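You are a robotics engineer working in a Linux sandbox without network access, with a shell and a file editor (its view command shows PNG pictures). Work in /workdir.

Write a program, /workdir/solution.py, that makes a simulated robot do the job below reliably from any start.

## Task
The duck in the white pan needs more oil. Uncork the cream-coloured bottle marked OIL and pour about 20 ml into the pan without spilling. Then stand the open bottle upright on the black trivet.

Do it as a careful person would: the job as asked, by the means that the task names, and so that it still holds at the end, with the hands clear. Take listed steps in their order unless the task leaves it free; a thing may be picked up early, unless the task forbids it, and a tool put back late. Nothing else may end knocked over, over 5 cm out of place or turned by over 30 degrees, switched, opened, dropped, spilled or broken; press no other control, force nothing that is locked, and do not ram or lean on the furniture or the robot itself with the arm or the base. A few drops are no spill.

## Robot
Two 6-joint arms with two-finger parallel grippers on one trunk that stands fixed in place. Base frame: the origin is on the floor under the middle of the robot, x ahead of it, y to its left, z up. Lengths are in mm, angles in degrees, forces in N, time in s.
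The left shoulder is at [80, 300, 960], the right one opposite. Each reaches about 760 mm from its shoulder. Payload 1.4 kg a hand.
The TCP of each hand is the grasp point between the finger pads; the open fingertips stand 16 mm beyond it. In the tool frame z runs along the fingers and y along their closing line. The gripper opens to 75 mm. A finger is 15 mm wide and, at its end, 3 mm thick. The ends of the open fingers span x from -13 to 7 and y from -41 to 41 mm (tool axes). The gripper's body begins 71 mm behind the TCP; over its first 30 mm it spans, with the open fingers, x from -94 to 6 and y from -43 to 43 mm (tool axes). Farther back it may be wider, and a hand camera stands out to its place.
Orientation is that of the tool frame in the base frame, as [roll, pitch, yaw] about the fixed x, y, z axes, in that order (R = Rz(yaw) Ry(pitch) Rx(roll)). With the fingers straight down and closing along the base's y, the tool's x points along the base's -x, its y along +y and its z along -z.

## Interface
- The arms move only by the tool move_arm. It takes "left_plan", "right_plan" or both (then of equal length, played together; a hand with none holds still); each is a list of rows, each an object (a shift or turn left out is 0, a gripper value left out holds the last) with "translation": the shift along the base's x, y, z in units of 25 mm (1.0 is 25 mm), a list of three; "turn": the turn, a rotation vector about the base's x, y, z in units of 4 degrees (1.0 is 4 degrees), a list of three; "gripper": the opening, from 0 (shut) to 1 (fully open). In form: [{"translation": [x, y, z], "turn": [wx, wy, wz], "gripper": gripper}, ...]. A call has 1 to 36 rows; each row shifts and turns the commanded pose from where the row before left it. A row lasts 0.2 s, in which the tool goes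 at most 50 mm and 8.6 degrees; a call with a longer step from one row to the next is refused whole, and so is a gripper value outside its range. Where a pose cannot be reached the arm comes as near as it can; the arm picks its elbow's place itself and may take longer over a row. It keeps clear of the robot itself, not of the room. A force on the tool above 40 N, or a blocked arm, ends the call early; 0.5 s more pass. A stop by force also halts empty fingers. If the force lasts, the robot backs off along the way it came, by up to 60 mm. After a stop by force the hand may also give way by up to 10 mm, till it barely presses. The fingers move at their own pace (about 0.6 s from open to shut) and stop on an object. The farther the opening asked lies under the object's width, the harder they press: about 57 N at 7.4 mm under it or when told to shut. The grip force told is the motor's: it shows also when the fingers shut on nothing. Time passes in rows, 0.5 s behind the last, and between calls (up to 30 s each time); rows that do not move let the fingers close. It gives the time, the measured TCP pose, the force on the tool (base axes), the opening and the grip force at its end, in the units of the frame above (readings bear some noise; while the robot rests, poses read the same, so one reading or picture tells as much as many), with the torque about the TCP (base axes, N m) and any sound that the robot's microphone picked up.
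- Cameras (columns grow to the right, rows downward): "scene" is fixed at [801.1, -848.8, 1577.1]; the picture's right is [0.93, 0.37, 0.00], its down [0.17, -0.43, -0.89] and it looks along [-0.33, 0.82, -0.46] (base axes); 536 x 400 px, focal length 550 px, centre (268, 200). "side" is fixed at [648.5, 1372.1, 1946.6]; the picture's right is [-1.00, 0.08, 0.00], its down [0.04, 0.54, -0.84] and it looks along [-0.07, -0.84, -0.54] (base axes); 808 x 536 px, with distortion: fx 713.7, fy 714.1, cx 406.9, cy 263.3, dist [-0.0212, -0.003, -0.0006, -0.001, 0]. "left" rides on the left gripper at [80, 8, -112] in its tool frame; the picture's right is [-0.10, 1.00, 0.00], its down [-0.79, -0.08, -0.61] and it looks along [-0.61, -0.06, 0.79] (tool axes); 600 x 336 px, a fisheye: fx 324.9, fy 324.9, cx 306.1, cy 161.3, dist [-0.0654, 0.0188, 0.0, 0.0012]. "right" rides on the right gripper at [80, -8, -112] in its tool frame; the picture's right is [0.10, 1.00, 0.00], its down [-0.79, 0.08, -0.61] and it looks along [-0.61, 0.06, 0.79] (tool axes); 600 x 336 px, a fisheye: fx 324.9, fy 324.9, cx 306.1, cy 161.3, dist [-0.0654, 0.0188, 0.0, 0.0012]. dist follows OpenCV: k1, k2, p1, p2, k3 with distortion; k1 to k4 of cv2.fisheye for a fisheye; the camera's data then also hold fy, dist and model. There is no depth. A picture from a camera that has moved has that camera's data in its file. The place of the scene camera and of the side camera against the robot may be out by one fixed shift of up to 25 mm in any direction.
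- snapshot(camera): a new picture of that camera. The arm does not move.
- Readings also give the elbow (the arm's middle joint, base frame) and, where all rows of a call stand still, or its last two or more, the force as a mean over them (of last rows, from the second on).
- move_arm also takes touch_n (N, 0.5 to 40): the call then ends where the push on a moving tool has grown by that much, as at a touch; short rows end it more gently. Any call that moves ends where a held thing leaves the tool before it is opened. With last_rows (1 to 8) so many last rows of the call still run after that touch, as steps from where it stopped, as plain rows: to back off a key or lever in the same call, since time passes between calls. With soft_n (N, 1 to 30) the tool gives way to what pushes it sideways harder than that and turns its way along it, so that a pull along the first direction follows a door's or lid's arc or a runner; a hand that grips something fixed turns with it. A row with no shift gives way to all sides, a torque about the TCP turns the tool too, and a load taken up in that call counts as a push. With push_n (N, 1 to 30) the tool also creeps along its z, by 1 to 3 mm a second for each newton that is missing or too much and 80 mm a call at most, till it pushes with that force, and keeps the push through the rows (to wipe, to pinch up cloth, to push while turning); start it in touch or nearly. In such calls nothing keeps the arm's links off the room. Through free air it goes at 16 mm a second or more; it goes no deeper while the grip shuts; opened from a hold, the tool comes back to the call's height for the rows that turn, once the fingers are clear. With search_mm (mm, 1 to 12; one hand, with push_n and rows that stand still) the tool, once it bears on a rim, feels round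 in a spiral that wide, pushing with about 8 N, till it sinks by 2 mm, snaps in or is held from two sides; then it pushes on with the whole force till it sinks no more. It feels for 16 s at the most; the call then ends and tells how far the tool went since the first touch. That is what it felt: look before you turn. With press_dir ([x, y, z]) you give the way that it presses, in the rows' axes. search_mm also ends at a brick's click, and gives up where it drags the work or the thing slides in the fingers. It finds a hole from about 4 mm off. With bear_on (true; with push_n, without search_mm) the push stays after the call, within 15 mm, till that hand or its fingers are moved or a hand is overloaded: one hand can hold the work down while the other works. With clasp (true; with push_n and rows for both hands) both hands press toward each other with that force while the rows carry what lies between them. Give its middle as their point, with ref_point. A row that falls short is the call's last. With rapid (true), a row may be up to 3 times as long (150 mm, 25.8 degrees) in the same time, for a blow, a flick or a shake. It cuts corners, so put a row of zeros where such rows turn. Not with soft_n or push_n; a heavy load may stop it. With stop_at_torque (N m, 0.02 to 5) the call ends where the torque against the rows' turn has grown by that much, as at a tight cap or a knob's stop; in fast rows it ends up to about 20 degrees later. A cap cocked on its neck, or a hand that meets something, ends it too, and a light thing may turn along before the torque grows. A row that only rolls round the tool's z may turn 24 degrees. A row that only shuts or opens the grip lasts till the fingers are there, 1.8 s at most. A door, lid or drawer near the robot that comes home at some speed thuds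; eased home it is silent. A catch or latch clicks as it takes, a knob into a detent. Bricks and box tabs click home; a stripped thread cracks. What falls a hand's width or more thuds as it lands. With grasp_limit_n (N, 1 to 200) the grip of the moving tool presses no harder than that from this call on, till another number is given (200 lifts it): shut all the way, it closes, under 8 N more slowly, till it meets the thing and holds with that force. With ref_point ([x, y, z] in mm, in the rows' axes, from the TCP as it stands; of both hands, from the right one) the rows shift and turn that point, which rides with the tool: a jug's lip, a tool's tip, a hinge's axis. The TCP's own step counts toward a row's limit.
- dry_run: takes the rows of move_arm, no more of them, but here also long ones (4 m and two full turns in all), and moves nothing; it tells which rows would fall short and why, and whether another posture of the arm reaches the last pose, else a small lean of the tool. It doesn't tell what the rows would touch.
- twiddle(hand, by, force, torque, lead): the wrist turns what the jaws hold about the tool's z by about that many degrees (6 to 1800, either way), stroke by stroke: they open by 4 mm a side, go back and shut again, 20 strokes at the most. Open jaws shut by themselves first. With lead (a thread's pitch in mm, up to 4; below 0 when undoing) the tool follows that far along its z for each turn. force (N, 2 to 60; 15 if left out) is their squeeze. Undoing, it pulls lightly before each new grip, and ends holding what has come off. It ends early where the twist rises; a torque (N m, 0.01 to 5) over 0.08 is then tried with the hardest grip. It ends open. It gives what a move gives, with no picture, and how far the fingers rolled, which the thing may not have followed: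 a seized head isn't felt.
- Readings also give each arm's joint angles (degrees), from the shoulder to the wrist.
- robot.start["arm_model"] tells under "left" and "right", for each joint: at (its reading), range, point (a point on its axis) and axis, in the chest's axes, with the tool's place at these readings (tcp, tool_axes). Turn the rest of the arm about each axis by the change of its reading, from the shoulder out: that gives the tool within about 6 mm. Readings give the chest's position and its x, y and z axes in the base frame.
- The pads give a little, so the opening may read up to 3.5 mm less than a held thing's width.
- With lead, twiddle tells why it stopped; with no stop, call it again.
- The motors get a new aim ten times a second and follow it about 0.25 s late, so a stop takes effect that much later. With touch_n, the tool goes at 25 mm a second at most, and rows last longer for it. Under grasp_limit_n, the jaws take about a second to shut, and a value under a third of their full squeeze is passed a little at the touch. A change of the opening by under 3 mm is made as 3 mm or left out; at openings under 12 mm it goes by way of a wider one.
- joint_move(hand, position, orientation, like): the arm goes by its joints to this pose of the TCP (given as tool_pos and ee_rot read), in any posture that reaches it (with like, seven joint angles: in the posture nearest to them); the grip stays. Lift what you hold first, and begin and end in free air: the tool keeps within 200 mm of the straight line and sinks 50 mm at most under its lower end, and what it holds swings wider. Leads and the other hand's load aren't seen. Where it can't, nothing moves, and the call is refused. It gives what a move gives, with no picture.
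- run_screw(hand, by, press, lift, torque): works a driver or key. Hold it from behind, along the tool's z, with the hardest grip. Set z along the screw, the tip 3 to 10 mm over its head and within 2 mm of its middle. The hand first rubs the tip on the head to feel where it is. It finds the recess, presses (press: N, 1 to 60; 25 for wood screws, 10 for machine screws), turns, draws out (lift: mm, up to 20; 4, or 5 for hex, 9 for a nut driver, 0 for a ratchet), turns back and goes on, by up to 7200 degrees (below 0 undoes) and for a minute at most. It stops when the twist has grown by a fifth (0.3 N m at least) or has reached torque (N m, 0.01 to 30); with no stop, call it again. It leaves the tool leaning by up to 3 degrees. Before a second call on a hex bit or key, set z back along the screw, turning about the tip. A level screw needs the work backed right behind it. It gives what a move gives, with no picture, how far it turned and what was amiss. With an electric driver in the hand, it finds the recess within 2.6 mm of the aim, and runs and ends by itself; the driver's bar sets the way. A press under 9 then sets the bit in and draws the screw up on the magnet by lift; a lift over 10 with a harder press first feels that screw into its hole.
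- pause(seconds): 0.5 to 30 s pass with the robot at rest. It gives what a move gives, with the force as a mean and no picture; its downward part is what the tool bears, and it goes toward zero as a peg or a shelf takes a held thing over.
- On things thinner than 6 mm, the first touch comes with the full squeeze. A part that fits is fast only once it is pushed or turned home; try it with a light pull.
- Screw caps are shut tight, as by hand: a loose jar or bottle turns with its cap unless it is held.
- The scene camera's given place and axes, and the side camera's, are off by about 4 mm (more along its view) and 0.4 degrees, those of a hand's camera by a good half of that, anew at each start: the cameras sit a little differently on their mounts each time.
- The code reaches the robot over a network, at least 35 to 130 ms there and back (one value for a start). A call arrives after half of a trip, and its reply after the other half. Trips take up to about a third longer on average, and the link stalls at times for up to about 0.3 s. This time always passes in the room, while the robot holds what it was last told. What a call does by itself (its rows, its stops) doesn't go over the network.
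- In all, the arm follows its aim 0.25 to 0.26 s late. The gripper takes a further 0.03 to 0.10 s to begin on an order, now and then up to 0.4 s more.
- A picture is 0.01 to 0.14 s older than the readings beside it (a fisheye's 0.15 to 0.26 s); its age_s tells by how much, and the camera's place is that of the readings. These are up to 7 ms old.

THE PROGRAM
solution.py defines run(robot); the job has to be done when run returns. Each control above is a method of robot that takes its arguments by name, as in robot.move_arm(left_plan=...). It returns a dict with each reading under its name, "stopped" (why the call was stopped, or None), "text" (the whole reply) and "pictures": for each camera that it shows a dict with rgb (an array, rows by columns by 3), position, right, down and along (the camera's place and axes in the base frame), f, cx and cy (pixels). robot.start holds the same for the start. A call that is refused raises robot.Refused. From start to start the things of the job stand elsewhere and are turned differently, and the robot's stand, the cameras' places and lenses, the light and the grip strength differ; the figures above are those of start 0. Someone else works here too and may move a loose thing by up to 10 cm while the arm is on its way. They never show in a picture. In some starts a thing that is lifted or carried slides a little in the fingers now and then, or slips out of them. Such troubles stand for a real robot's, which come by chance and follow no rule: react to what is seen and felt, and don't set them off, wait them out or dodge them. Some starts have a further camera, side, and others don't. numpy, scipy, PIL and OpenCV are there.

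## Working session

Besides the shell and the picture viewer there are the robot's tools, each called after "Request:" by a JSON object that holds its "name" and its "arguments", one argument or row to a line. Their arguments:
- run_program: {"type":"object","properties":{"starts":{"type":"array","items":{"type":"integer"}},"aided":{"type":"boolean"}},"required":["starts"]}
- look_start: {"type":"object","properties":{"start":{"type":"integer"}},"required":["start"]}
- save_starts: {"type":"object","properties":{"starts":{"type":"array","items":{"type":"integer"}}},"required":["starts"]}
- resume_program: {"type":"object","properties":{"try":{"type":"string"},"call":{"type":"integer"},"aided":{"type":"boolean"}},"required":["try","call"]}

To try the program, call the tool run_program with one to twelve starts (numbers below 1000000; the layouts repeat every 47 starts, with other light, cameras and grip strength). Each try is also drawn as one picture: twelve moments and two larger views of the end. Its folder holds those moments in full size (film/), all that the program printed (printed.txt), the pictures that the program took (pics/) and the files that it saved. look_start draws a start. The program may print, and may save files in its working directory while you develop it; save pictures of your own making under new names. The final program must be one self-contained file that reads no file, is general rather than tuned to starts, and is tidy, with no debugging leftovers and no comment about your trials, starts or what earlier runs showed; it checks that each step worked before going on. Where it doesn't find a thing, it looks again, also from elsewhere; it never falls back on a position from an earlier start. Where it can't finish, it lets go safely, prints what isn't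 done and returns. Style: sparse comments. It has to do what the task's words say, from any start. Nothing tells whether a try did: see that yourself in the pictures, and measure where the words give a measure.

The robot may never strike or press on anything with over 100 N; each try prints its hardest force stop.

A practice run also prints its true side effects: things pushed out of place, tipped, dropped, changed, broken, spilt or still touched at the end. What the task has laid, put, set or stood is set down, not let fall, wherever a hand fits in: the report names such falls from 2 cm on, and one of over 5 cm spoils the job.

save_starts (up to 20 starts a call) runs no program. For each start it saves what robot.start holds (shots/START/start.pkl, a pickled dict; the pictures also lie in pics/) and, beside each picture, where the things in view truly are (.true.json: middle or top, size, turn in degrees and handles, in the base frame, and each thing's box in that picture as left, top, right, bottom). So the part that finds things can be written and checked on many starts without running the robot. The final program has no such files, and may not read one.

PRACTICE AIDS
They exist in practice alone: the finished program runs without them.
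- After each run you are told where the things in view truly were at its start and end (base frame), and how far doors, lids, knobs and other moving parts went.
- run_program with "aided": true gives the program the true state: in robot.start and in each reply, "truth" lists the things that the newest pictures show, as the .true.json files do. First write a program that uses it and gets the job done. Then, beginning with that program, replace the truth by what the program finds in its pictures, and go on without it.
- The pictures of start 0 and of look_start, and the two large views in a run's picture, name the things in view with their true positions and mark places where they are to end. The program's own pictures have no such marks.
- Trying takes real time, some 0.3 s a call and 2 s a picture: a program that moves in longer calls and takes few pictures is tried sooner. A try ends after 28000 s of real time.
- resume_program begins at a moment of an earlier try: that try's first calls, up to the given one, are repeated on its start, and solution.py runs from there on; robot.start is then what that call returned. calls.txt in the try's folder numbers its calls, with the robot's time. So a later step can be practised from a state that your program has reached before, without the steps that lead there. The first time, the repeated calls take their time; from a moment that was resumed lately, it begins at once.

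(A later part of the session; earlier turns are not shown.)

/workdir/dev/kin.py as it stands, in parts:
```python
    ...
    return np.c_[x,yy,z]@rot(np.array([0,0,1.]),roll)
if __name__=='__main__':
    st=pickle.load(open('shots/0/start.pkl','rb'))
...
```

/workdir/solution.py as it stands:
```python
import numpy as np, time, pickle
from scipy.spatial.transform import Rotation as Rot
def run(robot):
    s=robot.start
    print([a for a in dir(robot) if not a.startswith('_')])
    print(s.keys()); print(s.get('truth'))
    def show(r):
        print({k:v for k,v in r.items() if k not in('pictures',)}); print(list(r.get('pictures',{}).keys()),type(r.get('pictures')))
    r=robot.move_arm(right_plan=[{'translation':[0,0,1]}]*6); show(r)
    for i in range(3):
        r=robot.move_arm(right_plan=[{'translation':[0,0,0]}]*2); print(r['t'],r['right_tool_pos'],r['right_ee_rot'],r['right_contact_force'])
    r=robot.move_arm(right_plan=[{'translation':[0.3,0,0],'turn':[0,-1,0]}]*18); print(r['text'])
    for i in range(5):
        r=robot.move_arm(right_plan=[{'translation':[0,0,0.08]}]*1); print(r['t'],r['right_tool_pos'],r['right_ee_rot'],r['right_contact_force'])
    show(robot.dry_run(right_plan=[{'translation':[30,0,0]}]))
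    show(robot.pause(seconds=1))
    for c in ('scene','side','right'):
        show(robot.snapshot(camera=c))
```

```bash
cd /workdir; ls -R runs | head -80; cut -c1-900 runs/003_start1/printed.txt | head -120; cat runs/003_start1/calls.txt
```

```text
runs:
003_start1

runs/003_start1:
calls.txt
film
film.png
pics
printed.txt
solution.py

runs/003_start1/film:
00_0s.png
01_0s.png
02_8s.png
03_8s.png
04_8s.png
05_13s.png
06_13s.png
07_13s.png
08_13s.png
09_13s.png
10_13s.png
11_13s.png

runs/003_start1/pics:
000_left.json
000_left.png
000_right.json
000_right.png
000_scene.json
000_scene.png
000_side.json
000_side.png
015_scene.json
015_scene.png
016_side.json
016_side.png
017_right.json
017_right.png
['Refused', 'start']
dict_keys(['stopped', 'text', 't', 'left_tool_pos', 'left_ee_rot', 'left_contact_force', 'left_wrist_torque', 'left_finger_gap', 'left_grasp_force', 'left_joint angles', 'left_elbow', 'right_tool_pos', 'right_ee_rot', 'right_contact_force', 'right_wrist_torque', 'right_finger_gap', 'right_grasp_force', 'right_joint angles', 'right_elbow', 'chest position', 'chest axes', 'truth', 'pictures', 'arm_model'])
[{'name': 'oil bottle', 'centre': [414.0, -125.0, 976.0], 'size': [49.0, 43.0, 152.0], 'yaw': -96.0, 'tilt': 0, 'foot_top_z': [900.0, 1052.0]}, {'name': 'shallow casserole pan', 'centre': [770.0, -110.0, 934.0], 'size': [374.0, 305.0, 58.0], 'yaw': -90.0, 'tilt': 0, 'foot_top_z': [905.0, 963.0], 'handles': [[778.0, -290.0, 958.0], [761.0, 70.0, 958.0]]}, {'name': 'trivet', 'top': [418.0, 130.0, 918.0], 'size': [122.0, 122.0], 'yaw': 164.0}, {'name': 'trivet', 'centre': [418.0, 130.0, 909.0], 'size': [180.0, 180.0, 18.0], 'yaw': 164.0, 'tilt': 0, 'foot_top_z': [900.0, 918.0]}, {'name': 'cork stopper', 'centre': [414.0, -125.0, 1055.0], 'size': [27.0,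 27.0, 27.0], 'yaw': -96.0, 'tilt': 0, 'foot_top_z': [1042.0, 1069.0]}, {'name': 'top drawer unit drawer', 'centre': [640.0, 350.0, 777.0], 'handles': [[322.0, 350.0, 797.0]], 'moves': 'slides', 'axis': [-1.0, 0.0, 0.0], 'now': 0.0, 'shut_open
{'stopped': None, 'text': "t: 0.8\nleft_tool_pos: [305.2, 300.1, 1033.0]\nleft_ee_rot: [179.6, -0.1, 179.5]\nleft_contact_force: [0.4, -0.4, -0.1]\nleft_wrist_torque: [0.01, 0.01, -0.01]\nleft_finger_gap: 75.0\nleft_grasp_force: 0.1\nleft_joint angles: [0.3, 4.8, 0.0, 87.4, 87.8, 90.4, -0.2]\nleft_elbow: [101.9, 299.9, 1223.1]\nright_tool_pos: [236.3, -462.6, 1034.5]\nright_ee_rot: [-179.5, -0.2, 179.6]\nright_contact_force: [-0.2, 0.4, -1.0]\nright_wrist_torque: [-0.02, 0.0, 0.03]\nright_finger_gap: 75.0\nright_grasp_force: 0.1\nright_joint angles: [-36.2, 1.4, 0.0, 90.8, 87.7, 90.5, -35.8]\nright_elbow: [81.0, -316.2, 1224.1]\nright hand out of reach, approached as far as the arm can: row 1 (row 1: joint 4 at its end (1 is at the shoulder); short by 24.0 mm and 0.0 degrees)\nright joints allow a turn about the tool's z of: [140.0, -60.0]\nchest position: [-0.1, 0.1, 960.0]\nchest axes:
[] <class 'dict'>
1.7 [236.3, -462.6, 1034.5] [-179.5, -0.2, 179.6] [-0.3, 1.2, -1.3]
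2.7 [236.3, -462.6, 1034.5] [-179.5, -0.2, 179.6] [-1.3, 0.6, -0.9]
3.6 [236.3, -462.6, 1034.5] [-179.5, -0.2, 179.6] [0.0, 0.6, -1.4]
t: 7.8
left_tool_pos: [305.2, 300.1, 1033.0]
left_ee_rot: [179.6, -0.1, 179.5]
left_contact_force: [-0.4, -0.2, 0.2]
left_wrist_torque: [-0.06, 0.01, -0.01]
left_finger_gap: 75.0
left_grasp_force: 0.0
left_joint angles: [0.3, 4.8, 0.0, 87.4, 87.8, 90.4, -0.2]
left_elbow: [101.9, 299.9, 1223.1]
right_tool_pos: [371.2, -464.2, 1035.5]
right_ee_rot: [-179.9, 71.6, 179.3]
right_contact_force: [3.5, -3.7, 2.6]
right_wrist_torque: [0.0, 0.08, 0.02]
right_finger_gap: 75.0
right_grasp_force: 0.1
right_joint angles: [-44.1, -23.0, 0.0, 136.4, 1.1, 49.5, -16.6]
right_elbow: [-0.1, -241.8, 1203.1]
right joints allow a turn about the tool's z of: [140.0, -100.0]
chest position: [-0.1, 0.1, 960.0]
chest axes: [[1.0, 0.0, 0.0], [0.0, 1.0, 0.0], [0.0, 0.0, 1.0]]
8.5 [371.3, -463.5, 1036.7] [-179.7, 71.8, 179.5] [1.5, -1.3, 0.3]
9.3 [371.1, -463.6, 1036.7] [-179.7, 71.7, 179.5] [0.6, -0.7, -0.2]
10.0 [371.0, -462.4, 1035.8] [179.6, 71.5, 178.9] [-0.3, -0.3, -3.0]
10.8 [370.6, -462.6, 1037.8] [179.5, 71.5, 178.8] [-0.3, 0.1, -2.1]
11.5 [370.7, -463.4, 1039.7] [179.6, 71.5, 178.8] [0.1, 0.1, -1.7]
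{'stopped': None, 'text': 'right hand would fall short: row 1 (row 1: the arm is stretched; short by 374.0 mm and 0.0 degrees; no clear posture reaches the last pose from here)', 'right hand would fall short': 'row 1 (row 1: the arm is stretched; short by 374.0 mm and 0.0 degrees; no clear posture reaches the last pose from here)', 'truth': [{'name': 'oil bottle', 'centre': [414.0, -125.0, 976.0], 'size': [49.0, 43.0, 152.0], 'yaw': -96.0, 'tilt': 0, 'foot_top_z': [900.0, 1052.0]}, {'name': 'shallow casserole pan', 'centre': [770.0, -110.0, 934.0], 'size': [374.0, 305.0, 58.0], 'yaw': -90.0, 'tilt': 0, 'foot_top_z': [905.0, 963.0], 'handles': [[778.0, -290.0, 958.0], [761.0, 70.0, 958.0]]}, {'name': 'trivet', 'top': [418.0, 130.0, 918.0], 'size': [122.0, 122.0], 'yaw': 164.0}, {'name': 'trivet', 'centre': [418.0, 130.0, 909.0], 'size': [180.0, 180.0, 18.0], 'yaw': 164.0, 'tilt': 0, 'foot
[] <class 'dict'>
{'stopped': None, 'text': 't: 13.1\nleft_tool_pos: [305.2, 300.1, 1033.0]\nleft_ee_rot: [179.6, -0.1, 179.5]\nleft_contact_force: [-0.1, -0.9, 0.9]\nleft_mean force: [0.15, -0.02, -0.02]\nleft_wrist_torque: [0.03, -0.01, -0.02]\nleft_finger_gap: 75.0\nleft_grasp_force: 0.1\nleft_joint angles: [0.3, 4.8, 0.0, 87.4, 87.8, 90.4, -0.2]\nleft_elbow: [101.9, 299.9, 1223.1]\nright_tool_pos: [370.7, -463.4, 1039.9]\nright_ee_rot: [179.7, 71.5, 178.8]\nright_contact_force: [0.4, -0.2, -3.1]\nright_mean force: [0.61, 0.27, -1.83]\nright_wrist_torque: [-0.09, -0.05, -0.01]\nright_finger_gap: 75.0\nright_grasp_force: 0.0\nright_joint angles: [-44.0, -23.3, 0.0, 135.6, 2.3, 49.5, -16.5]\nright_elbow: [-1.0, -241.0, 1202.0]\nchest position: [-0.1, 0.1, 960.0]\nchest axes: [[1.0, 0.0, 0.0], [0.0, 1.0, 0.0], [0.0, 0.0, 1.0]]', 't': 13.1, 'left_tool_pos': [305.2, 300.1, 1033.0], 'left_ee_rot':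 [179.6, -0
[] <class 'dict'>
{'stopped': None, 'text': 'taken', 'taken': '', 'truth': [{'name': 'oil bottle', 'centre': [414.0, -125.0, 976.0], 'size': [49.0, 43.0, 152.0], 'yaw': -96.0, 'tilt': 0, 'foot_top_z': [900.0, 1052.0]}, {'name': 'shallow casserole pan', 'centre': [770.0, -110.0, 934.0], 'size': [374.0, 305.0, 58.0], 'yaw': -90.0, 'tilt': 0, 'foot_top_z': [905.0, 963.0], 'handles': [[778.0, -290.0, 958.0], [761.0, 70.0, 958.0]]}, {'name': 'trivet', 'top': [418.0, 130.0, 918.0], 'size': [122.0, 122.0], 'yaw': 164.0}, {'name': 'trivet', 'centre': [418.0, 130.0, 909.0], 'size': [180.0, 180.0, 18.0], 'yaw': 164.0, 'tilt': 0, 'foot_top_z': [900.0, 918.0]}, {'name': 'cork stopper', 'centre': [414.0, -125.0, 1055.0], 'size': [27.0, 27.0, 27.0], 'yaw': -96.0, 'tilt': 0, 'foot_top_z': [1042.0, 1069.0]}, {'name': 'right zone key', 'centre': [624.0, -250.0, 905.0], 'handles': [[624.0, -250.0, 907.0]], 'moves': 'slides
['scene'] <class 'dict'>
{'stopped': None, 'text': 'taken', 'taken': '', 'truth': [{'name': 'oil bottle', 'centre': [414.0, -125.0, 976.0], 'size': [49.0, 43.0, 152.0], 'yaw': -96.0, 'tilt': 0, 'foot_top_z': [900.0, 1052.0]}, {'name': 'shallow casserole pan', 'centre': [770.0, -110.0, 934.0], 'size': [374.0, 305.0, 58.0], 'yaw': -90.0, 'tilt': 0, 'foot_top_z': [905.0, 963.0], 'handles': [[778.0, -290.0, 958.0], [761.0, 70.0, 958.0]]}, {'name': 'trivet', 'top': [418.0, 130.0, 918.0], 'size': [122.0, 122.0], 'yaw': 164.0}, {'name': 'trivet', 'centre': [418.0, 130.0, 909.0], 'size': [180.0, 180.0, 18.0], 'yaw': 164.0, 'tilt': 0, 'foot_top_z': [900.0, 918.0]}, {'name': 'cork stopper', 'centre': [414.0, -125.0, 1055.0], 'size': [27.0, 27.0, 27.0], 'yaw': -96.0, 'tilt': 0, 'foot_top_z': [1042.0, 1069.0]}, {'name': 'right zone key', 'centre': [624.0, -250.0, 905.0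], 'handles': [[624.0, -250.0, 907.0]], 'moves': 'slides
['side'] <class 'dict'>
{'stopped': None, 'text': 'taken', 'taken': '', 'truth': [{'name': 'oil bottle', 'centre': [414.0, -125.0, 976.0], 'size': [49.0, 43.0, 152.0], 'yaw': -96.0, 'tilt': 0, 'foot_top_z': [900.0, 1052.0]}, {'name': 'shallow casserole pan', 'centre': [770.0, -110.0, 934.0], 'size': [374.0, 305.0, 58.0], 'yaw': -90.0, 'tilt': 0, 'foot_top_z': [905.0, 963.0], 'handles': [[778.0, -290.0, 958.0], [761.0, 70.0, 958.0]]}, {'name': 'trivet', 'top': [418.0, 130.0, 918.0], 'size': [122.0, 122.0], 'yaw': 164.0}, {'name': 'trivet', 'centre': [418.0, 130.0, 909.0], 'size': [180.0, 180.0, 18.0], 'yaw': 164.0, 'tilt': 0, 'foot_top_z': [900.0, 918.0]}, {'name': 'cork stopper', 'centre': [414.0, -125.0, 1055.0], 'size': [27.0, 27.0, 27.0], 'yaw': -96.0, 'tilt': 0, 'foot_top_z': [1042.0, 1069.0]}, {'name': 'right zone key', 'centre': [624.0, -250.0, 905.0], 'handles': [[624.0, -250.0, 907.0]], 'moves': 'slides
['right'] <class 'dict'>
1 0.8 s move_arm
2 1.7 s move_arm
3 2.7 s move_arm
4 3.6 s move_arm
5 7.8 s move_arm
6 8.5 s move_arm
7 9.3 s move_arm
8 10.0 s move_arm
9 10.8 s move_arm
10 11.5 s move_arm
11 11.6 s dry_run
12 13.1 s pause
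13 13.2 s snapshot
14 13.2 s snapshot
15 13.2 s snapshot
```

View /workdir/runs/003_start1/film.png

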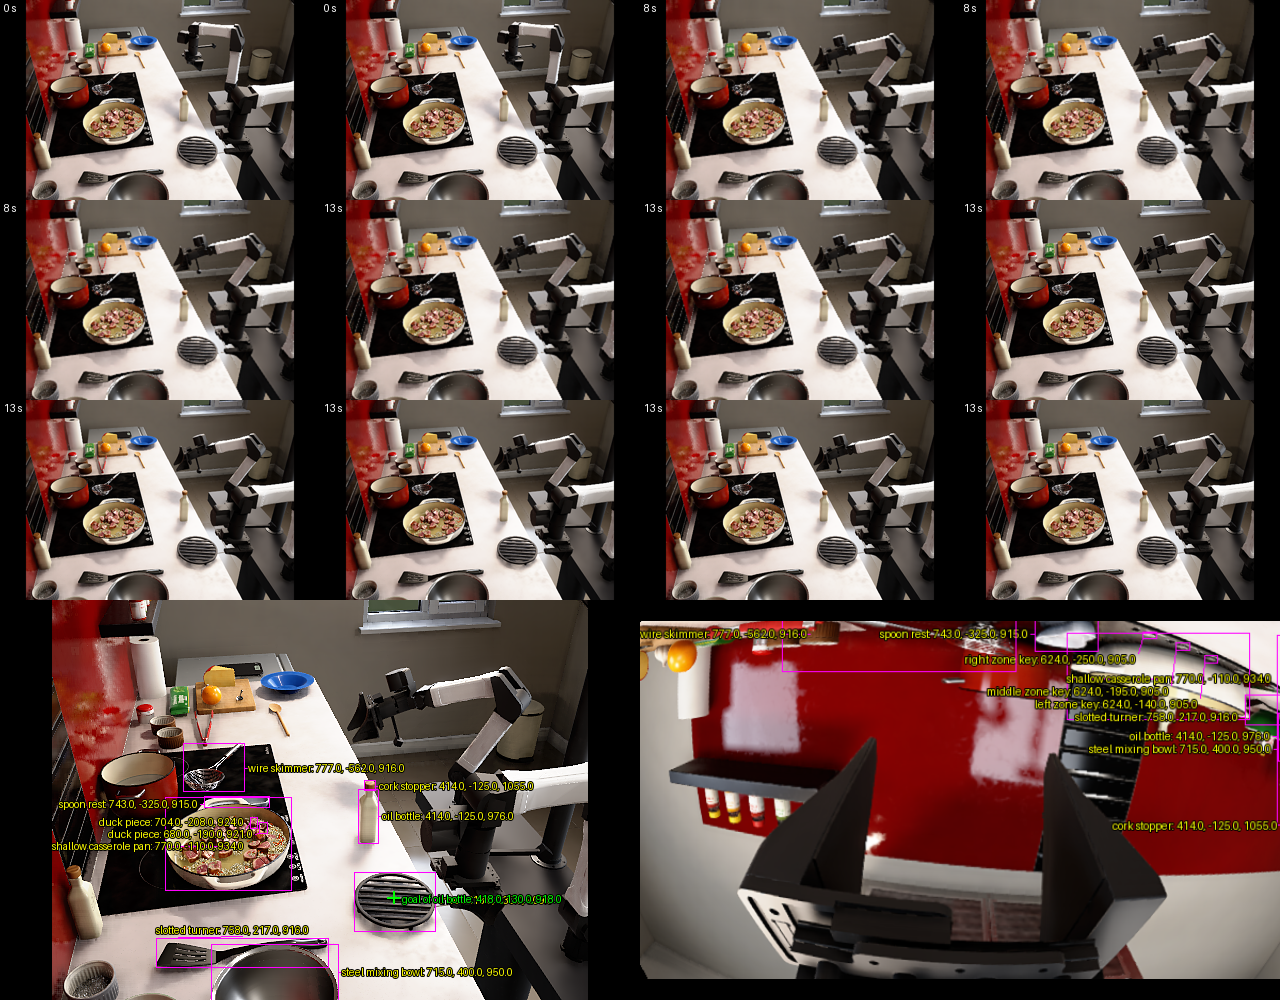

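```bash
cd /workdir; cat > dev/cam.py <<'E'
import numpy as np, cv2, json
class Cam:
    def __init__(s,d,rgb=None):
        s.p=np.array(d['position'],float); M=np.array([d['right'],d['down'],d['along']],float)
        u,_,vt=np.linalg.svd(M); s.R=u@vt
        s.f=np.array([d['f'],d.get('fy',d['f'])]); s.c=np.array([d['cx'],d['cy']],float)
        s.k=np.array(d.get('dist',[0]*5),float); s.fish=d.get('model')=='fisheye'
        s.rgb=d.get('rgb',rgb)
    def project(s,P):
        X=(np.asarray(P,float)-s.p)@s.R.T
        x,y,z=X[...,0],X[...,1],X[...,2];k=s.k
        if s.fish:
            r=np.hypot(x,y)+1e-9;t=np.arctan2(r,z);t2=t*t
            g=t*(1+t2*(k[0]+t2*(k[1]+t2*(k[2]+t2*k[3]))))/r
            u,v=x*g,y*g
        else:
            x,y=x/z,y/z;r2=x*x+y*y;g=1+r2*(k[0]+r2*(k[1]+r2*k[4]))
            u=x*g+2*k[2]*x*y+k[3]*(r2+2*x*x);v=y*g+k[2]*(r2+2*y*y)+2*k[3]*x*y
        return np.stack([u,v],-1)*s.f+s.c
def load(path):
    return Cam(json.load(open(path+'.json')),cv2.imread(path+'.png')[:,:,::-1].copy())
E
python3 - <<'E'
import sys; sys.path.insert(0,'/workdir/dev')
from cam import *
a=np.linspace(0,2*np.pi,90)
for i in range(14):
  for c in ('left','scene','side'):
    C=load(f'/workdir/shots/{i}/pics/000_{c}')
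    for t in json.load(open(f'/workdir/shots/{i}/pics/000_{c}.true.json'))['things']:
        if t['name']=='trivet' and 'box' in t:
            P=np.vstack([np.c_[t['centre'][0]+90*np.cos(a),t['centre'][1]+90*np.sin(a),a*0+z] for z in (908,918)])
            u=C.project(P); print(i,c,t['box'],np.round(np.r_[u.min(0),u.max(0)]-t['box'],1))
im=cv2.imread('/workdir/runs/003_start1/pics/015_scene.png')
im2=cv2.imread('/workdir/runs/003_start1/pics/016_side.png')
cv2.imwrite('/workdir/dev/v.png',np.hstack([cv2.resize(im[50:200,280:480],None,fx=4,fy=4,interpolation=cv2.INTER_CUBIC),cv2.resize(im2,(904,600))]))
E
```

```text
0 left [131, 110, 306, 261] [  3.4 -17.5   5.2 -24.6]
0 scene [253, 214, 329, 257] [-2.6 -3.7 -2.  -3.9]
0 side [419, 347, 502, 407] [ 4.5 -6.4  4.6 -7.8]
1 left [90, 108, 243, 234] [-5.8 -0.8 -4.9  8.8]
1 scene [302, 272, 383, 331] [-4.  -4.  -3.2 -4.6]
1 side [306, 276, 371, 313] [ 3.3 -0.1  5.1  1.3]
2 left [96, 112, 250, 240] [-11.3  -7.9  -9.9   1.2]
2 scene [176, 264, 247, 329] [-12.9  -7.8  -5.8  -0.7]
2 side [281, 234, 366, 312] [ 6.  -0.2  6.4  0.6]
3 left [89, 103, 246, 233] [ 4.   4.7  6.  12. ]
3 scene [270, 248, 328, 292] [-2.9  1.9  1.3  3.9]
3 side [342, 285, 423, 334] [ 2.  -3.7  2.4 -2.7]
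4 left [110, 154, 251, 258] [-11.8   4.  -11.6  10.4]
4 scene [258, 257, 338, 316] [-0.6  3.5  0.6  2.9]
4 side [327, 232, 395, 284] [ 0.1 -7.4  0.3 -6. ]
5 left [61, 142, 175, 248] [-8.6 14.6 -4.  14.1]
5 scene [170, 241, 258, 312] [ 0.2 -5.3 -0.1 -3.7]
5 side [423, 302, 514, 377] [ 4.8 -2.7  6.  -0.5]
6 left [36, 113, 156, 239] [-0.9 15.6 -1.2  5. ]
6 scene [284, 259, 360, 311] [-5.6 -3.1 -5.1 -3.4]
6 side [455, 306, 575, 416] [-7.8  0.5 -6.1  0.8]
7 left [1, 251, 148, 356] [ 2.3 14.3 -3.5  1.5]
7 scene [292, 249, 376, 307] [-5.  -3.1 -3.6 -0.9]
7 side [325, 213, 422, 273] [ 1.  -3.1  1.6 -3.7]
8 left [150, 111, 318, 247] [-2.1  8.5  0.8  7. ]
8 scene [164, 217, 244, 269] [-3.3  2.  -3.3  3.4]
8 side [424, 346, 528, 433] [ 5.5 -3.1  5.9 -2.7]
9 left [23, 255, 198, 373] [ 1.4 12.4 -5.9 -8.6]
9 scene [286, 284, 376, 356] [-3.4  0.2 -1.7  1.6]
9 side [439, 335, 528, 422] [-4.9  6.1 -3.5  7.5]
10 left [57, 123, 184, 251] [ 8.4  0.9 17.9 -4.4]
10 scene [197, 164, 259, 211] [-2.  -0.2 -2.1  1. ]
10 side [432, 336, 561, 445] [ 7.7 -1.9  9.6  0.5]
11 left [64, 132, 178, 251] [-13.4   0.1   0.1  -2.2]
11 scene [178, 181, 251, 242] [0.8 1.2 1.6 3.1]
11 side [428, 361, 558, 474] [ -1.5 -10.5  -2.1 -10.1]
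12 left [116, 144, 272, 269] [-5.5 -7.1 -7.3 -9.3]
12 scene [179, 177, 247, 225] [-5.  -7.7 -5.2 -6.8]
12 side [452, 378, 581, 496] [ 8.3 -3.5  9.4 -0.9]
13 left [65, 133, 187, 253] [ -3.4 -10.2  11.   -7.1]
13 scene [290, 279, 383, 350] [-2.  -2.8 -0.8 -1.2]
13 side [415, 329, 532, 445] [-4.8  1.6 -3.5  3.8]
```

View /workdir/dev/v.png

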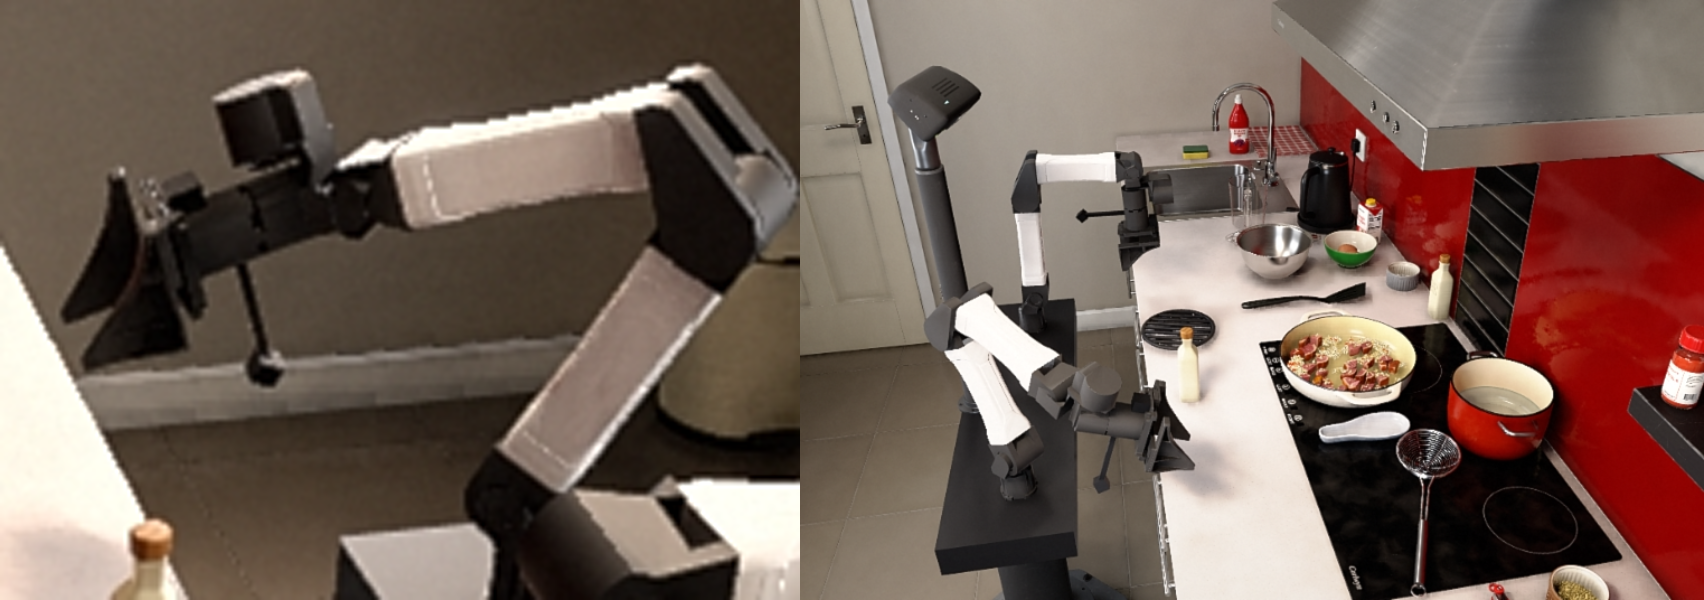

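```bash
cd /workdir; cat > dev/base.py <<'E'
import numpy as np, cv2, time, pickle
from scipy.spatial.transform import Rotation as Rot
np.set_printoptions(precision=1,suppress=True,linewidth=200)
def rot(axis,deg):
    return Rot.from_rotvec(np.radians(deg)*np.asarray(axis,float)/np.linalg.norm(axis)).as_matrix()
def hand_R(yaw,pitch,roll=0):
    y,p=np.radians([yaw,pitch])
    z=np.array([np.cos(y)*np.cos(p),np.sin(y)*np.cos(p),-np.sin(p)])
    yy=np.array([-np.sin(y),np.cos(y),0]); x=np.cross(yy,z)
    return np.c_[x,yy,z]@rot([0,0,1],roll)
def rv(R): return np.degrees(Rot.from_matrix(R).as_rotvec())
class B:
    def __init__(s,robot):
        s.r=robot; s.last=robot.start; s.log=[]
    def pose(s,h):
        return np.array(s.last[h+'_tool_pos']),Rot.from_euler('xyz',s.last[h+'_ee_rot'],degrees=True).as_matrix()
    def call(s,h,rows,**kw):
        s.last=s.r.move_arm(**{h+'_plan':rows},**kw)
        extra=[l for l in s.last['text'].split('\n') if not l.startswith(('t:','left_','right_','chest','left joints','right joints'))]
        if extra or s.last['stopped']: print('   !',s.last['stopped'],extra)
        return s.last
    def rel(s,h,d=(0,0,0),w=(0,0,0),mm=25,deg=5,grip=None,hold=0,**kw):
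        d=np.array(d,float);w=np.array(w,float)
        n=int(max(1,np.ceil(np.linalg.norm(d)/mm),np.ceil(np.linalg.norm(w)/deg)))
        row={'translation':list(d/n/25),'turn':list(w/n/4)}
        if grip is not None: row['gripper']=grip
        rows=[row]*n+[{'translation':[0,0,0]}]*hold
        while rows:
            r=s.call(h,rows[:36],**kw); rows=rows[36:]
            if r['stopped']: break
        return r
    def go(s,h,p,R,fix=0,**kw):
        for i in range(1+fix):
            p0,R0=s.pose(h)
            r=s.rel(h,np.array(p)-p0,rv(R@R0.T),**kw)
            p0,R0=s.pose(h)
            print('go',h,r['t'],'err',p0-p,rv(R0@R.T),'F',r[h+'_contact_force'],'q',np.array(r[h+'_joint angles']))
        return r
    def st(s,h,tag=''):
        r=s.last; print(tag,h,r['t'],r[h+'_tool_pos'],r[h+'_ee_rot'],'F',r[h+'_contact_force'],'T',r[h+'_wrist_torque'],'gap',r[h+'_finger_gap'],r[h+'_grasp_force'],'q',np.array(r[h+'_joint angles']))
    def snap(s,c):
        r=s.r.snapshot(camera=c); s.truth=r.get('truth'); return r['pictures'][c]
def thing(T,name):
    return [t for t in T if t['name']==name and 'centre' in t][0]
E
cat dev/base.py - > solution.py <<'E'
def run(robot):
    b=B(robot); T=robot.start['truth']; bt=thing(T,'oil bottle'); c=np.array(bt['centre'])
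    h='right'
    p,R=b.pose(h)
    b.go(h,[330,-380,1100],hand_R(0,50),fix=2)
    print('steps')
    for d in [2]*8+[-2]*8:
        b.rel(h,[0,0,d]); b.st(h,d)
    for d in [1]*6+[-1]*6:
        z=b.pose(h)[1][:,2]
        b.rel(h,w=z*d); b.st(h,d)
    for pitch,dist,z in ((60,60,1110),(45,100,1060),(30,120,1030),(20,100,1000),(20,50,985)):
        R=hand_R(-6,pitch); d=np.array([np.cos(np.radians(-6)),np.sin(np.radians(-6)),0])
        tp=c-dist*d; tp[2]=z
        if pitch==60: b.go(h,[330,-250,1130],hand_R(0,55))
        b.go(h,tp,R,fix=1,hold=1); b.snap('right')
    b.snap('scene');b.snap('side')
E
```

```text
(no output)
```

Request:
{"name": "run_program", "arguments": {
  "starts": [1],
  "aided": true
}}

```text
start 1: the program ran to its end; ended at 39 s after 49 calls; force stops 0; side effects: none; picture: runs/004_start1/film.png
truly, at the start (base frame, mm): oil bottle middle [414.0, -125.0, 976.0], turned -96.0 degrees; shallow casserole pan middle [770.0, -110.0, 934.0], turned -90.0 degrees; trivet top [418.0, 130.0, 918.0], turned 164.0 degrees; trivet middle [418.0, 130.0, 909.0], turned 164.0 degrees; cork stopper middle [414.0, -125.0, 1055.0], turned -96.0 degrees; top drawer unit drawer middle [640.0, 350.0, 777.0], slid to 0.0 (shut 0.0, open 635.0); steel mixing bowl middle [715.0, 400.0, 950.0], turned -90.0 degrees; slotted turner middle [758.0, 217.0, 916.0], turned -2.0 degrees; hob power key middle [624.0, 10.0, 905.0], slid to -0.0 (shut 0.0, open 2.0)
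truly, at the end (base frame, mm): oil bottle middle [414.0, -125.0, 976.0], turned -96.0 degrees; shallow casserole pan middle [770.0, -110.0, 934.0], turned -90.0 degrees; trivet top [418.0, 130.0, 918.0], turned 164.0 degrees; cork stopper middle [414.0, -125.0, 1055.0], turned -96.0 degrees; trivet middle [418.0, 130.0, 909.0], turned 164.0 degrees; left zone key middle [624.0, -140.0, 905.0], slid to -0.0 (shut 0.0, open 2.0); plus key middle [624.0, -75.0, 905.0], slid to -0.0 (shut 0.0, open 2.0); middle zone key middle [624.0, -195.0, 905.0], slid to -0.0 (shut 0.0, open 2.0); minus key middle [624.0, -35.0, 905.0], slid to -0.0 (shut 0.0, open 2.0); hob power key middle [624.0, 10.0, 905.0], slid to -0.0 (shut 0.0, open 2.0); right zone key middle [624.0, -250.0, 905.0], slid to -0.0 (shut 0.0, open 2.0); duck piece middle [665.0, -136.0, 921.0], turned -90.0 degrees; duck piece middle [668.0, -46.0, 924.0], turned -90.0 degrees; duck piece middle [685.0, -107.0, 919.0], turned -90.0 degrees; duck piece middle [680.0, -190.0, 921.0], turned -90.0 degrees; duck piece middle [690.0, -154.0, 923.0], turned -90.0 degrees
truly, parts that move: top drawer unit drawer slides from 0 (shut) to 635 (open) mm: 0 at the start, 0 to 0 on the way, 0 at the end; hob power key slides from 0 (shut) to 2 (open) mm: -0 at the start, -0 to -0 on the way, -0 at the end; right zone key slides from 0 (shut) to 2 (open) mm: -0 at the start, -0 to -0 on the way, -0 at the end; middle zone key slides from 0 (shut) to 2 (open) mm: -0 at the start, -0 to -0 on the way, -0 at the end; left zone key slides from 0 (shut) to 2 (open) mm: -0 at the start, -0 to -0 on the way, -0 at the end; plus key slides from 0 (shut) to 2 (open) mm: -0 at the start, -0 to -0 on the way, -0 at the end; minus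 key slides from 0 (shut) to 2 (open) mm: -0 at the start, -0 to -0 on the way, -0 at the end
-0.1, 1.3, 0.3] T [-0.01, 0.02, 0.02] gap 75.0 0.0 q [-22.7 -18.9   0.   98.5  62.4  75.3 -13.2]
1 right 20.4 [328.1, -376.8, 1099.9] [175.2, 40.2, 173.0] F [0.2, 2.2, -0.3] T [-0.04, 0.06, 0.05] gap 75.0 0.1 q [-22.8 -18.9   0.   98.5  62.4  75.2 -12.4]
-1 right 21.2 [328.2, -377.0, 1099.8] [175.6, 40.2, 173.5] F [-1.6, 1.8, -0.7] T [-0.03, 0.02, -0.04] gap 75.0 0.0 q [-22.8 -18.9   0.   98.5  62.4  75.2 -12.8]
-1 right 21.9 [328.1, -377.4, 1099.7] [176.0, 40.2, 174.1] F [0.3, 0.0, 0.6] T [-0.03, -0.04, -0.09] gap 75.0 0.0 q [-22.8 -18.9   0.   98.5  62.4  75.3 -13.3]
-1 right 22.7 [328.5, -377.5, 1099.5] [176.7, 40.2, 175.3] F [-2.1, 0.6, -1.0] T [-0.02, 0.01, -0.06] gap 75.0 0.1 q [-22.7 -18.8   0.   98.4  62.4  75.3 -14.1]
-1 right 23.5 [328.8, -378.3, 1099.7] [177.7, 40.4, 176.7] F [-1.2, 1.7, -3.2] T [0.01, -0.03, -0.1] gap 75.0 0.0 q [-22.5 -18.9   0.   98.5  62.3  75.4 -15. ]
-1 right 24.3 [329.2, -377.0, 1099.6] [178.4, 40.3, 178.0] F [0.4, -2.3, 2.1] T [0.08, 0.02, -0.02] gap 75.0 0.1 q [-22.1 -18.9   0.   98.5  62.3  75.7 -15.7]
-1 right 25.0 [329.3, -377.7, 1099.6] [179.3, 40.4, 179.5] F [-0.2, -0.3, -0.6] T [0.03, -0.01, -0.06] gap 75.0 0.1 q [-22.1 -18.9   0.   98.5  62.3  75.6 -16.8]
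go right 26.8 err [ 0.   0.2 -1.2] [-0.1 -0.4  0.5] F [-2.2, -3.4, -5.4] q [ 13.4 -13.3   0.   85.1  73.5  97.4  10.4]
go right 28.7 err [-0.5  0.7  1.4] [0.1 0.3 0. ] F [-4.3, -5.0, -6.7] q [ 36.7   9.6   0.   64.3  83.3 109.6  38.6]
go right 29.7 err [-0.   0.6  1.5] [ 0.2  0.2 -0. ] F [-0.5, 0.7, 0.7] q [ 36.6   9.6   0.   64.2  83.2 109.5  38.6]
go right 31.3 err [ 1.2 -0.7 -3.4] [-0.5  0.3  0. ] F [1.6, 1.8, 2.9] q [ 48.9  -9.7   0.  102.1  58.3 125.3  45. ]
go right 32.2 err [-0.8 -0.1 -4. ] [-0.4  0.5 -0.1] F [0.7, 0.4, -1.0] q [ 49.2  -9.8   0.  102.   58.7 125.4  45.7]
go right 33.9 err [0.2 0.4 6.2] [ 0.4 -0.4  0.3] F [1.3, 1.6, 1.2] q [ 60.5 -19.1   0.  121.2  42.3 142.5  48.4]
go right 34.8 err [-0.1 -0.8  2.6] [ 0.4 -0.4 -0.1] F [0.9, 0.1, 1.2] q [ 60.5 -19.1   0.  121.9  42.  142.8  49. ]
go right 36.0 err [-1.   1.8 -2.1] [-0.1  0.4  0.1] F [1.0, 1.1, 3.2] q [ 60.6 -19.3   0.  137.2  15.  149.2  38.5]
go right 37.0 err [-0.1 -0.1 -0.7] [-0.1 -0.2 -0.1] F [0.2, 2.3, 1.0] q [ 60.4 -19.7   0.  137.7  13.9 149.6  37.8]
go right 38.4 err [-0.3 -1.7  4.8] [ 0.3 -0.7 -0.4] F [-1.1, 0.6, 2.0] q [ 50.  -14.4   0.  139.1  -2.5 141.7  26.7]
go right 39.3 err [ 0.7 -0.5 -2.5] [-0.2  0.1  0. ] F [-1.1, -1.7, -0.7] q [ 49.8 -13.2   0.  139.2  -2.9 141.   26.7]
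```

```bash
cd /workdir; head -30 runs/004_start1/printed.txt; ls runs/004_start1/pics; cat > dev/mont.py <<'E'
import sys,cv2,numpy as np,os
def mont(files,cols,out='/workdir/dev/v.png',w=600,flip=False):
    ims=[]
    for f in files:
        im=cv2.imread(f) if isinstance(f,str) else f
        if flip and isinstance(f,str) and ('left' in f or 'right' in f): im=im[::-1,::-1]
        im=cv2.resize(im,(w,int(im.shape[0]*w/im.shape[1])),interpolation=cv2.INTER_CUBIC).copy()
        if isinstance(f,str): cv2.putText(im,os.path.basename(f)[:-4],(5,18),0,0.55,(0,255,0),2)
        ims.append(im)
    rows=[]
    for i in range(0,len(ims),cols):
        r=ims[i:i+cols];H=max(x.shape[0] for x in r)
        r=[cv2.copyMakeBorder(x,0,H-x.shape[0],0,0,0) for x in r]+[np.zeros((H,w,3),np.uint8)]*(cols-len(r))
        rows.append(np.hstack(r))
    cv2.imwrite(out,np.vstack(rows))
if __name__=='__main__':
    mont(sys.argv[3:],int(sys.argv[1]),w=int(sys.argv[2]),flip=True)
E
python3 dev/mont.py 2 800 $(ls runs/004_start1/pics/*.png | grep -v /000_ | head -6)
```

```text
go right 2.4 err [ 1.2 -2.3  0.6] [-0.2  0.6 -0.2] F [-1.3, -2.3, -0.3] q [-22.2 -17.5   0.   96.9  63.2  76.5 -17.5]
go right 3.1 err [-0.2 -0.5 -0.3] [-0.1 -0.2 -0.1] F [2.8, -0.8, 5.3] q [-22.2 -18.5   0.   98.1  62.4  76.  -17.4]
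go right 3.9 err [ 0.   0.6 -0.5] [ 0.  -0.1  0. ] F [0.7, -1.5, 1.8] q [-22.  -18.6   0.   98.2  62.4  76.  -17.1]
steps
2 right 4.6 [329.7, -379.5, 1099.8] [180.0, 40.2, 180.0] F [0.6, -1.9, -1.4] T [-0.08, -0.04, -0.02] gap 75.0 0.0 q [-22.  -18.6   0.   98.2  62.4  76.  -17.2]
2 right 5.4 [329.5, -379.2, 1099.9] [179.9, 40.1, 179.9] F [0.1, 0.0, -2.2] T [-0.07, -0.04, 0.02] gap 75.0 0.0 q [-22.  -18.6   0.   98.1  62.5  76.  -17.1]
2 right 6.1 [329.1, -378.9, 1102.6] [180.0, 40.3, 180.0] F [-1.2, -0.3, -3.9] T [-0.09, -0.04, -0.01] gap 75.0 0.0 q [-22.  -18.6   0.   97.5  62.9  76.  -17.1]
2 right 6.9 [329.4, -378.9, 1105.8] [-179.8, 40.6, -179.9] F [-0.9, -0.4, -3.1] T [-0.07, -0.04, -0.01] gap 75.0 0.0 q [-22.  -18.6   0.   96.9  63.2  76.  -17.1]
2 right 7.6 [328.6, -378.5, 1108.3] [-179.8, 40.7, -179.9] F [-2.2, 0.1, -4.2] T [-0.06, -0.04, -0.01] gap 75.0 0.0 q [-22.  -18.6   0.   96.3  63.7  76.  -17.1]
2 right 8.4 [328.5, -378.7, 1110.2] [-179.7, 40.7, -179.8] F [-2.1, 0.5, -2.8] T [-0.06, -0.04, 0.01] gap 75.0 0.1 q [-22.  -18.5   0.   95.8  64.   76.  -17.1]
2 right 9.1 [328.4, -378.4, 1111.8] [-179.7, 40.7, -179.8] F [-1.0, 0.4, -2.8] T [-0.08, -0.01, 0.0] gap 75.0 0.1 q [-22.  -18.3   0.   95.2  64.5  76.  -17.1]
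2 right 9.9 [328.1, -378.4, 1114.1] [-179.7, 40.7, -179.8] F [-1.9, -0.6, -3.3] T [-0.06, 0.0, -0.01] gap 75.0 0.1 q [-22.  -18.2   0.   94.6  64.9  76.  -17.1]
-2 right 10.7 [328.1, -378.4, 1114.1] [-179.7, 40.8, -179.8] F [1.1, -1.9, 2.8] T [-0.01, 0.07, 0.02] gap 75.0 0.0 q [-22.  -18.2   0.   94.7  64.8  76.  -17.1]
-2 right 11.4 [327.9, -378.9, 1114.0] [-179.8, 40.8, -179.9] F [0.7, 0.2, 2.7] T [-0.06, 0.02, -0.03] gap 75.0 0.1 q [-22.1 -18.2   0.   94.7  64.8  76.  -17.1]
-2 right 12.2 [327.8, -378.5, 1110.2] [-180.0, 40.3, -180.0] F [0.7, -0.6, 0.3] T [-0.05, 0.05, 0.0] gap 75.0 0.1 q [-22.  -18.2   0.   95.4  64.6  76.  -17.1]
-2 right 12.9 [328.2, -378.9, 1108.4] [-180.0, 40.3, 179.9] F [1.7, -0.3, 2.4] T [-0.02, 0.05, 0.0] gap 75.0 0.0 q [-22.1 -18.2   0.   95.9  64.2  76.  -17.1]
-2 right 13.7 [327.8, -378.9, 1105.7] [179.9, 40.2, 179.8] F [1.1, 0.3, 1.1] T [-0.02, 0.01, -0.06] gap 75.0 0.1 q [-22.1 -18.4   0.   96.5  63.8  75.9 -17.1]
-2 right 14.4 [327.9, -378.5, 1103.2] [179.9, 40.2, 179.9] F [2.0, -1.7, 2.1] T [-0.02, 0.05, -0.02] gap 75.0 0.0 q [-22.  -18.7   0.   97.4  63.2  76.  -17.1]
-2 right 15.2 [328.2, -378.1, 1101.8] [179.9, 40.2, 179.9] F [2.3, -1.1, 3.2] T [-0.02, 0.07, -0.03] gap 75.0 0.0 q [-22.  -18.8   0.   97.9  62.9  76.  -17.1]
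-2 right 15.9 [328.4, -378.6, 1099.7] [179.9, 40.2, 179.9] F [1.6, -1.1, 2.5] T [0.0, 0.06, -0.01] gap 75.0 0.1 q [-22.  -19.    0.   98.5  62.4  75.9 -17.1]
1 right 16.7 [328.4, -378.1, 1099.7] [179.2, 40.3, 178.9] F [0.8, -0.3, 0.9] T [-0.07, 0.04, 0.0] gap 75.0 0.1 q [-22.1 -19.    0.   98.5  62.4  75.8 -16.4]
1 right 17.4 [328.4, -377.7, 1099.9] [178.6, 40.3, 178.1] F [-0.1, 1.3, 0.9] T [-0.07, 0.03, -0.01] gap 75.0 0.1 q [-22.3 -19.    0.   98.5  62.4  75.6 -15.9]
1 right 18.2 [328.5, -377.2, 1099.7] [177.7, 40.3, 176.8] F [0.3, 1.3, 0.5] T [-0.04, 0.02, -0.03] gap 75.0 0.1 q [-22.3 -18.9   0.   98.5  62.4  75.6 -14.9]
1 right 18.9 [328.3, -377.2, 1099.7] [176.9, 40.3, 175.5] F [-0.9, 1.5, -0.1] T [-0.05, 0.02, 0.01] gap 75.0 0.1 q [-22.5 -18.9   0.   98.5  62.4  75.5 -14.1]
1 right 19.7 [328.2, -376.9, 1099.9] [176.0, 40.3, 174.2] F [-0.1, 1.3, 0.3] T [-0.01, 0.02, 0.02] gap 75.0 0.0 q [-22.7 -18.9   0.   98.5  62.4  75.3 -13.2]
1 right 20.4 [328.1, -376.8, 1099.9] [175.2, 40.2, 173.0] F [0.2, 2.2, -0.3] T [-0.04, 0.06, 0.05] gap 75.0 0.1 q [-22.8 -18.9   0.   98.5  62.4  75.2 -12.4]
-1 right 21.2 [328.2, -377.0, 1099.8] [175.6, 40.2, 173.5] F [-1.6, 1.8, -0.7] T [-0.03, 0.02, -0.04] gap 75.0 0.0 q [-22.8 -18.9   0.   98.5  62.4  75.2 -12.8]
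-1 right 21.9 [328.1, -377.4, 1099.7] [176.0, 40.2, 174.1] F [0.3, 0.0, 0.6] T [-0.03, -0.04, -0.09] gap 75.0 0.0 q [-22.8 -18.9   0.   98.5  62.4  75.3 -13.3]
-1 right 22.7 [328.5, -377.5, 1099.5] [176.7, 40.2, 175.3] F [-2.1, 0.6, -1.0] T [-0.02, 0.01, -0.06] gap 75.0 0.1 q [-22.7 -18.8   0.   98.4  62.4  75.3 -14.1]
-1 right 23.5 [328.8, -378.3, 1099.7] [177.7, 40.4, 176.7] F [-1.2, 1.7, -3.2] T [0.01, -0.03, -0.1] gap 75.0 0.0 q [-22.5 -18.9   0.   98.5  62.3  75.4 -15. ]
000_left.json
000_left.png
000_right.json
000_right.png
000_scene.json
000_scene.png
000_side.json
000_side.png
040_right.json
040_right.png
044_right.json
044_right.png
047_right.json
047_right.png
050_right.json
050_right.png
054_right.json
054_right.png
055_scene.json
055_scene.png
056_side.json
056_side.png
```

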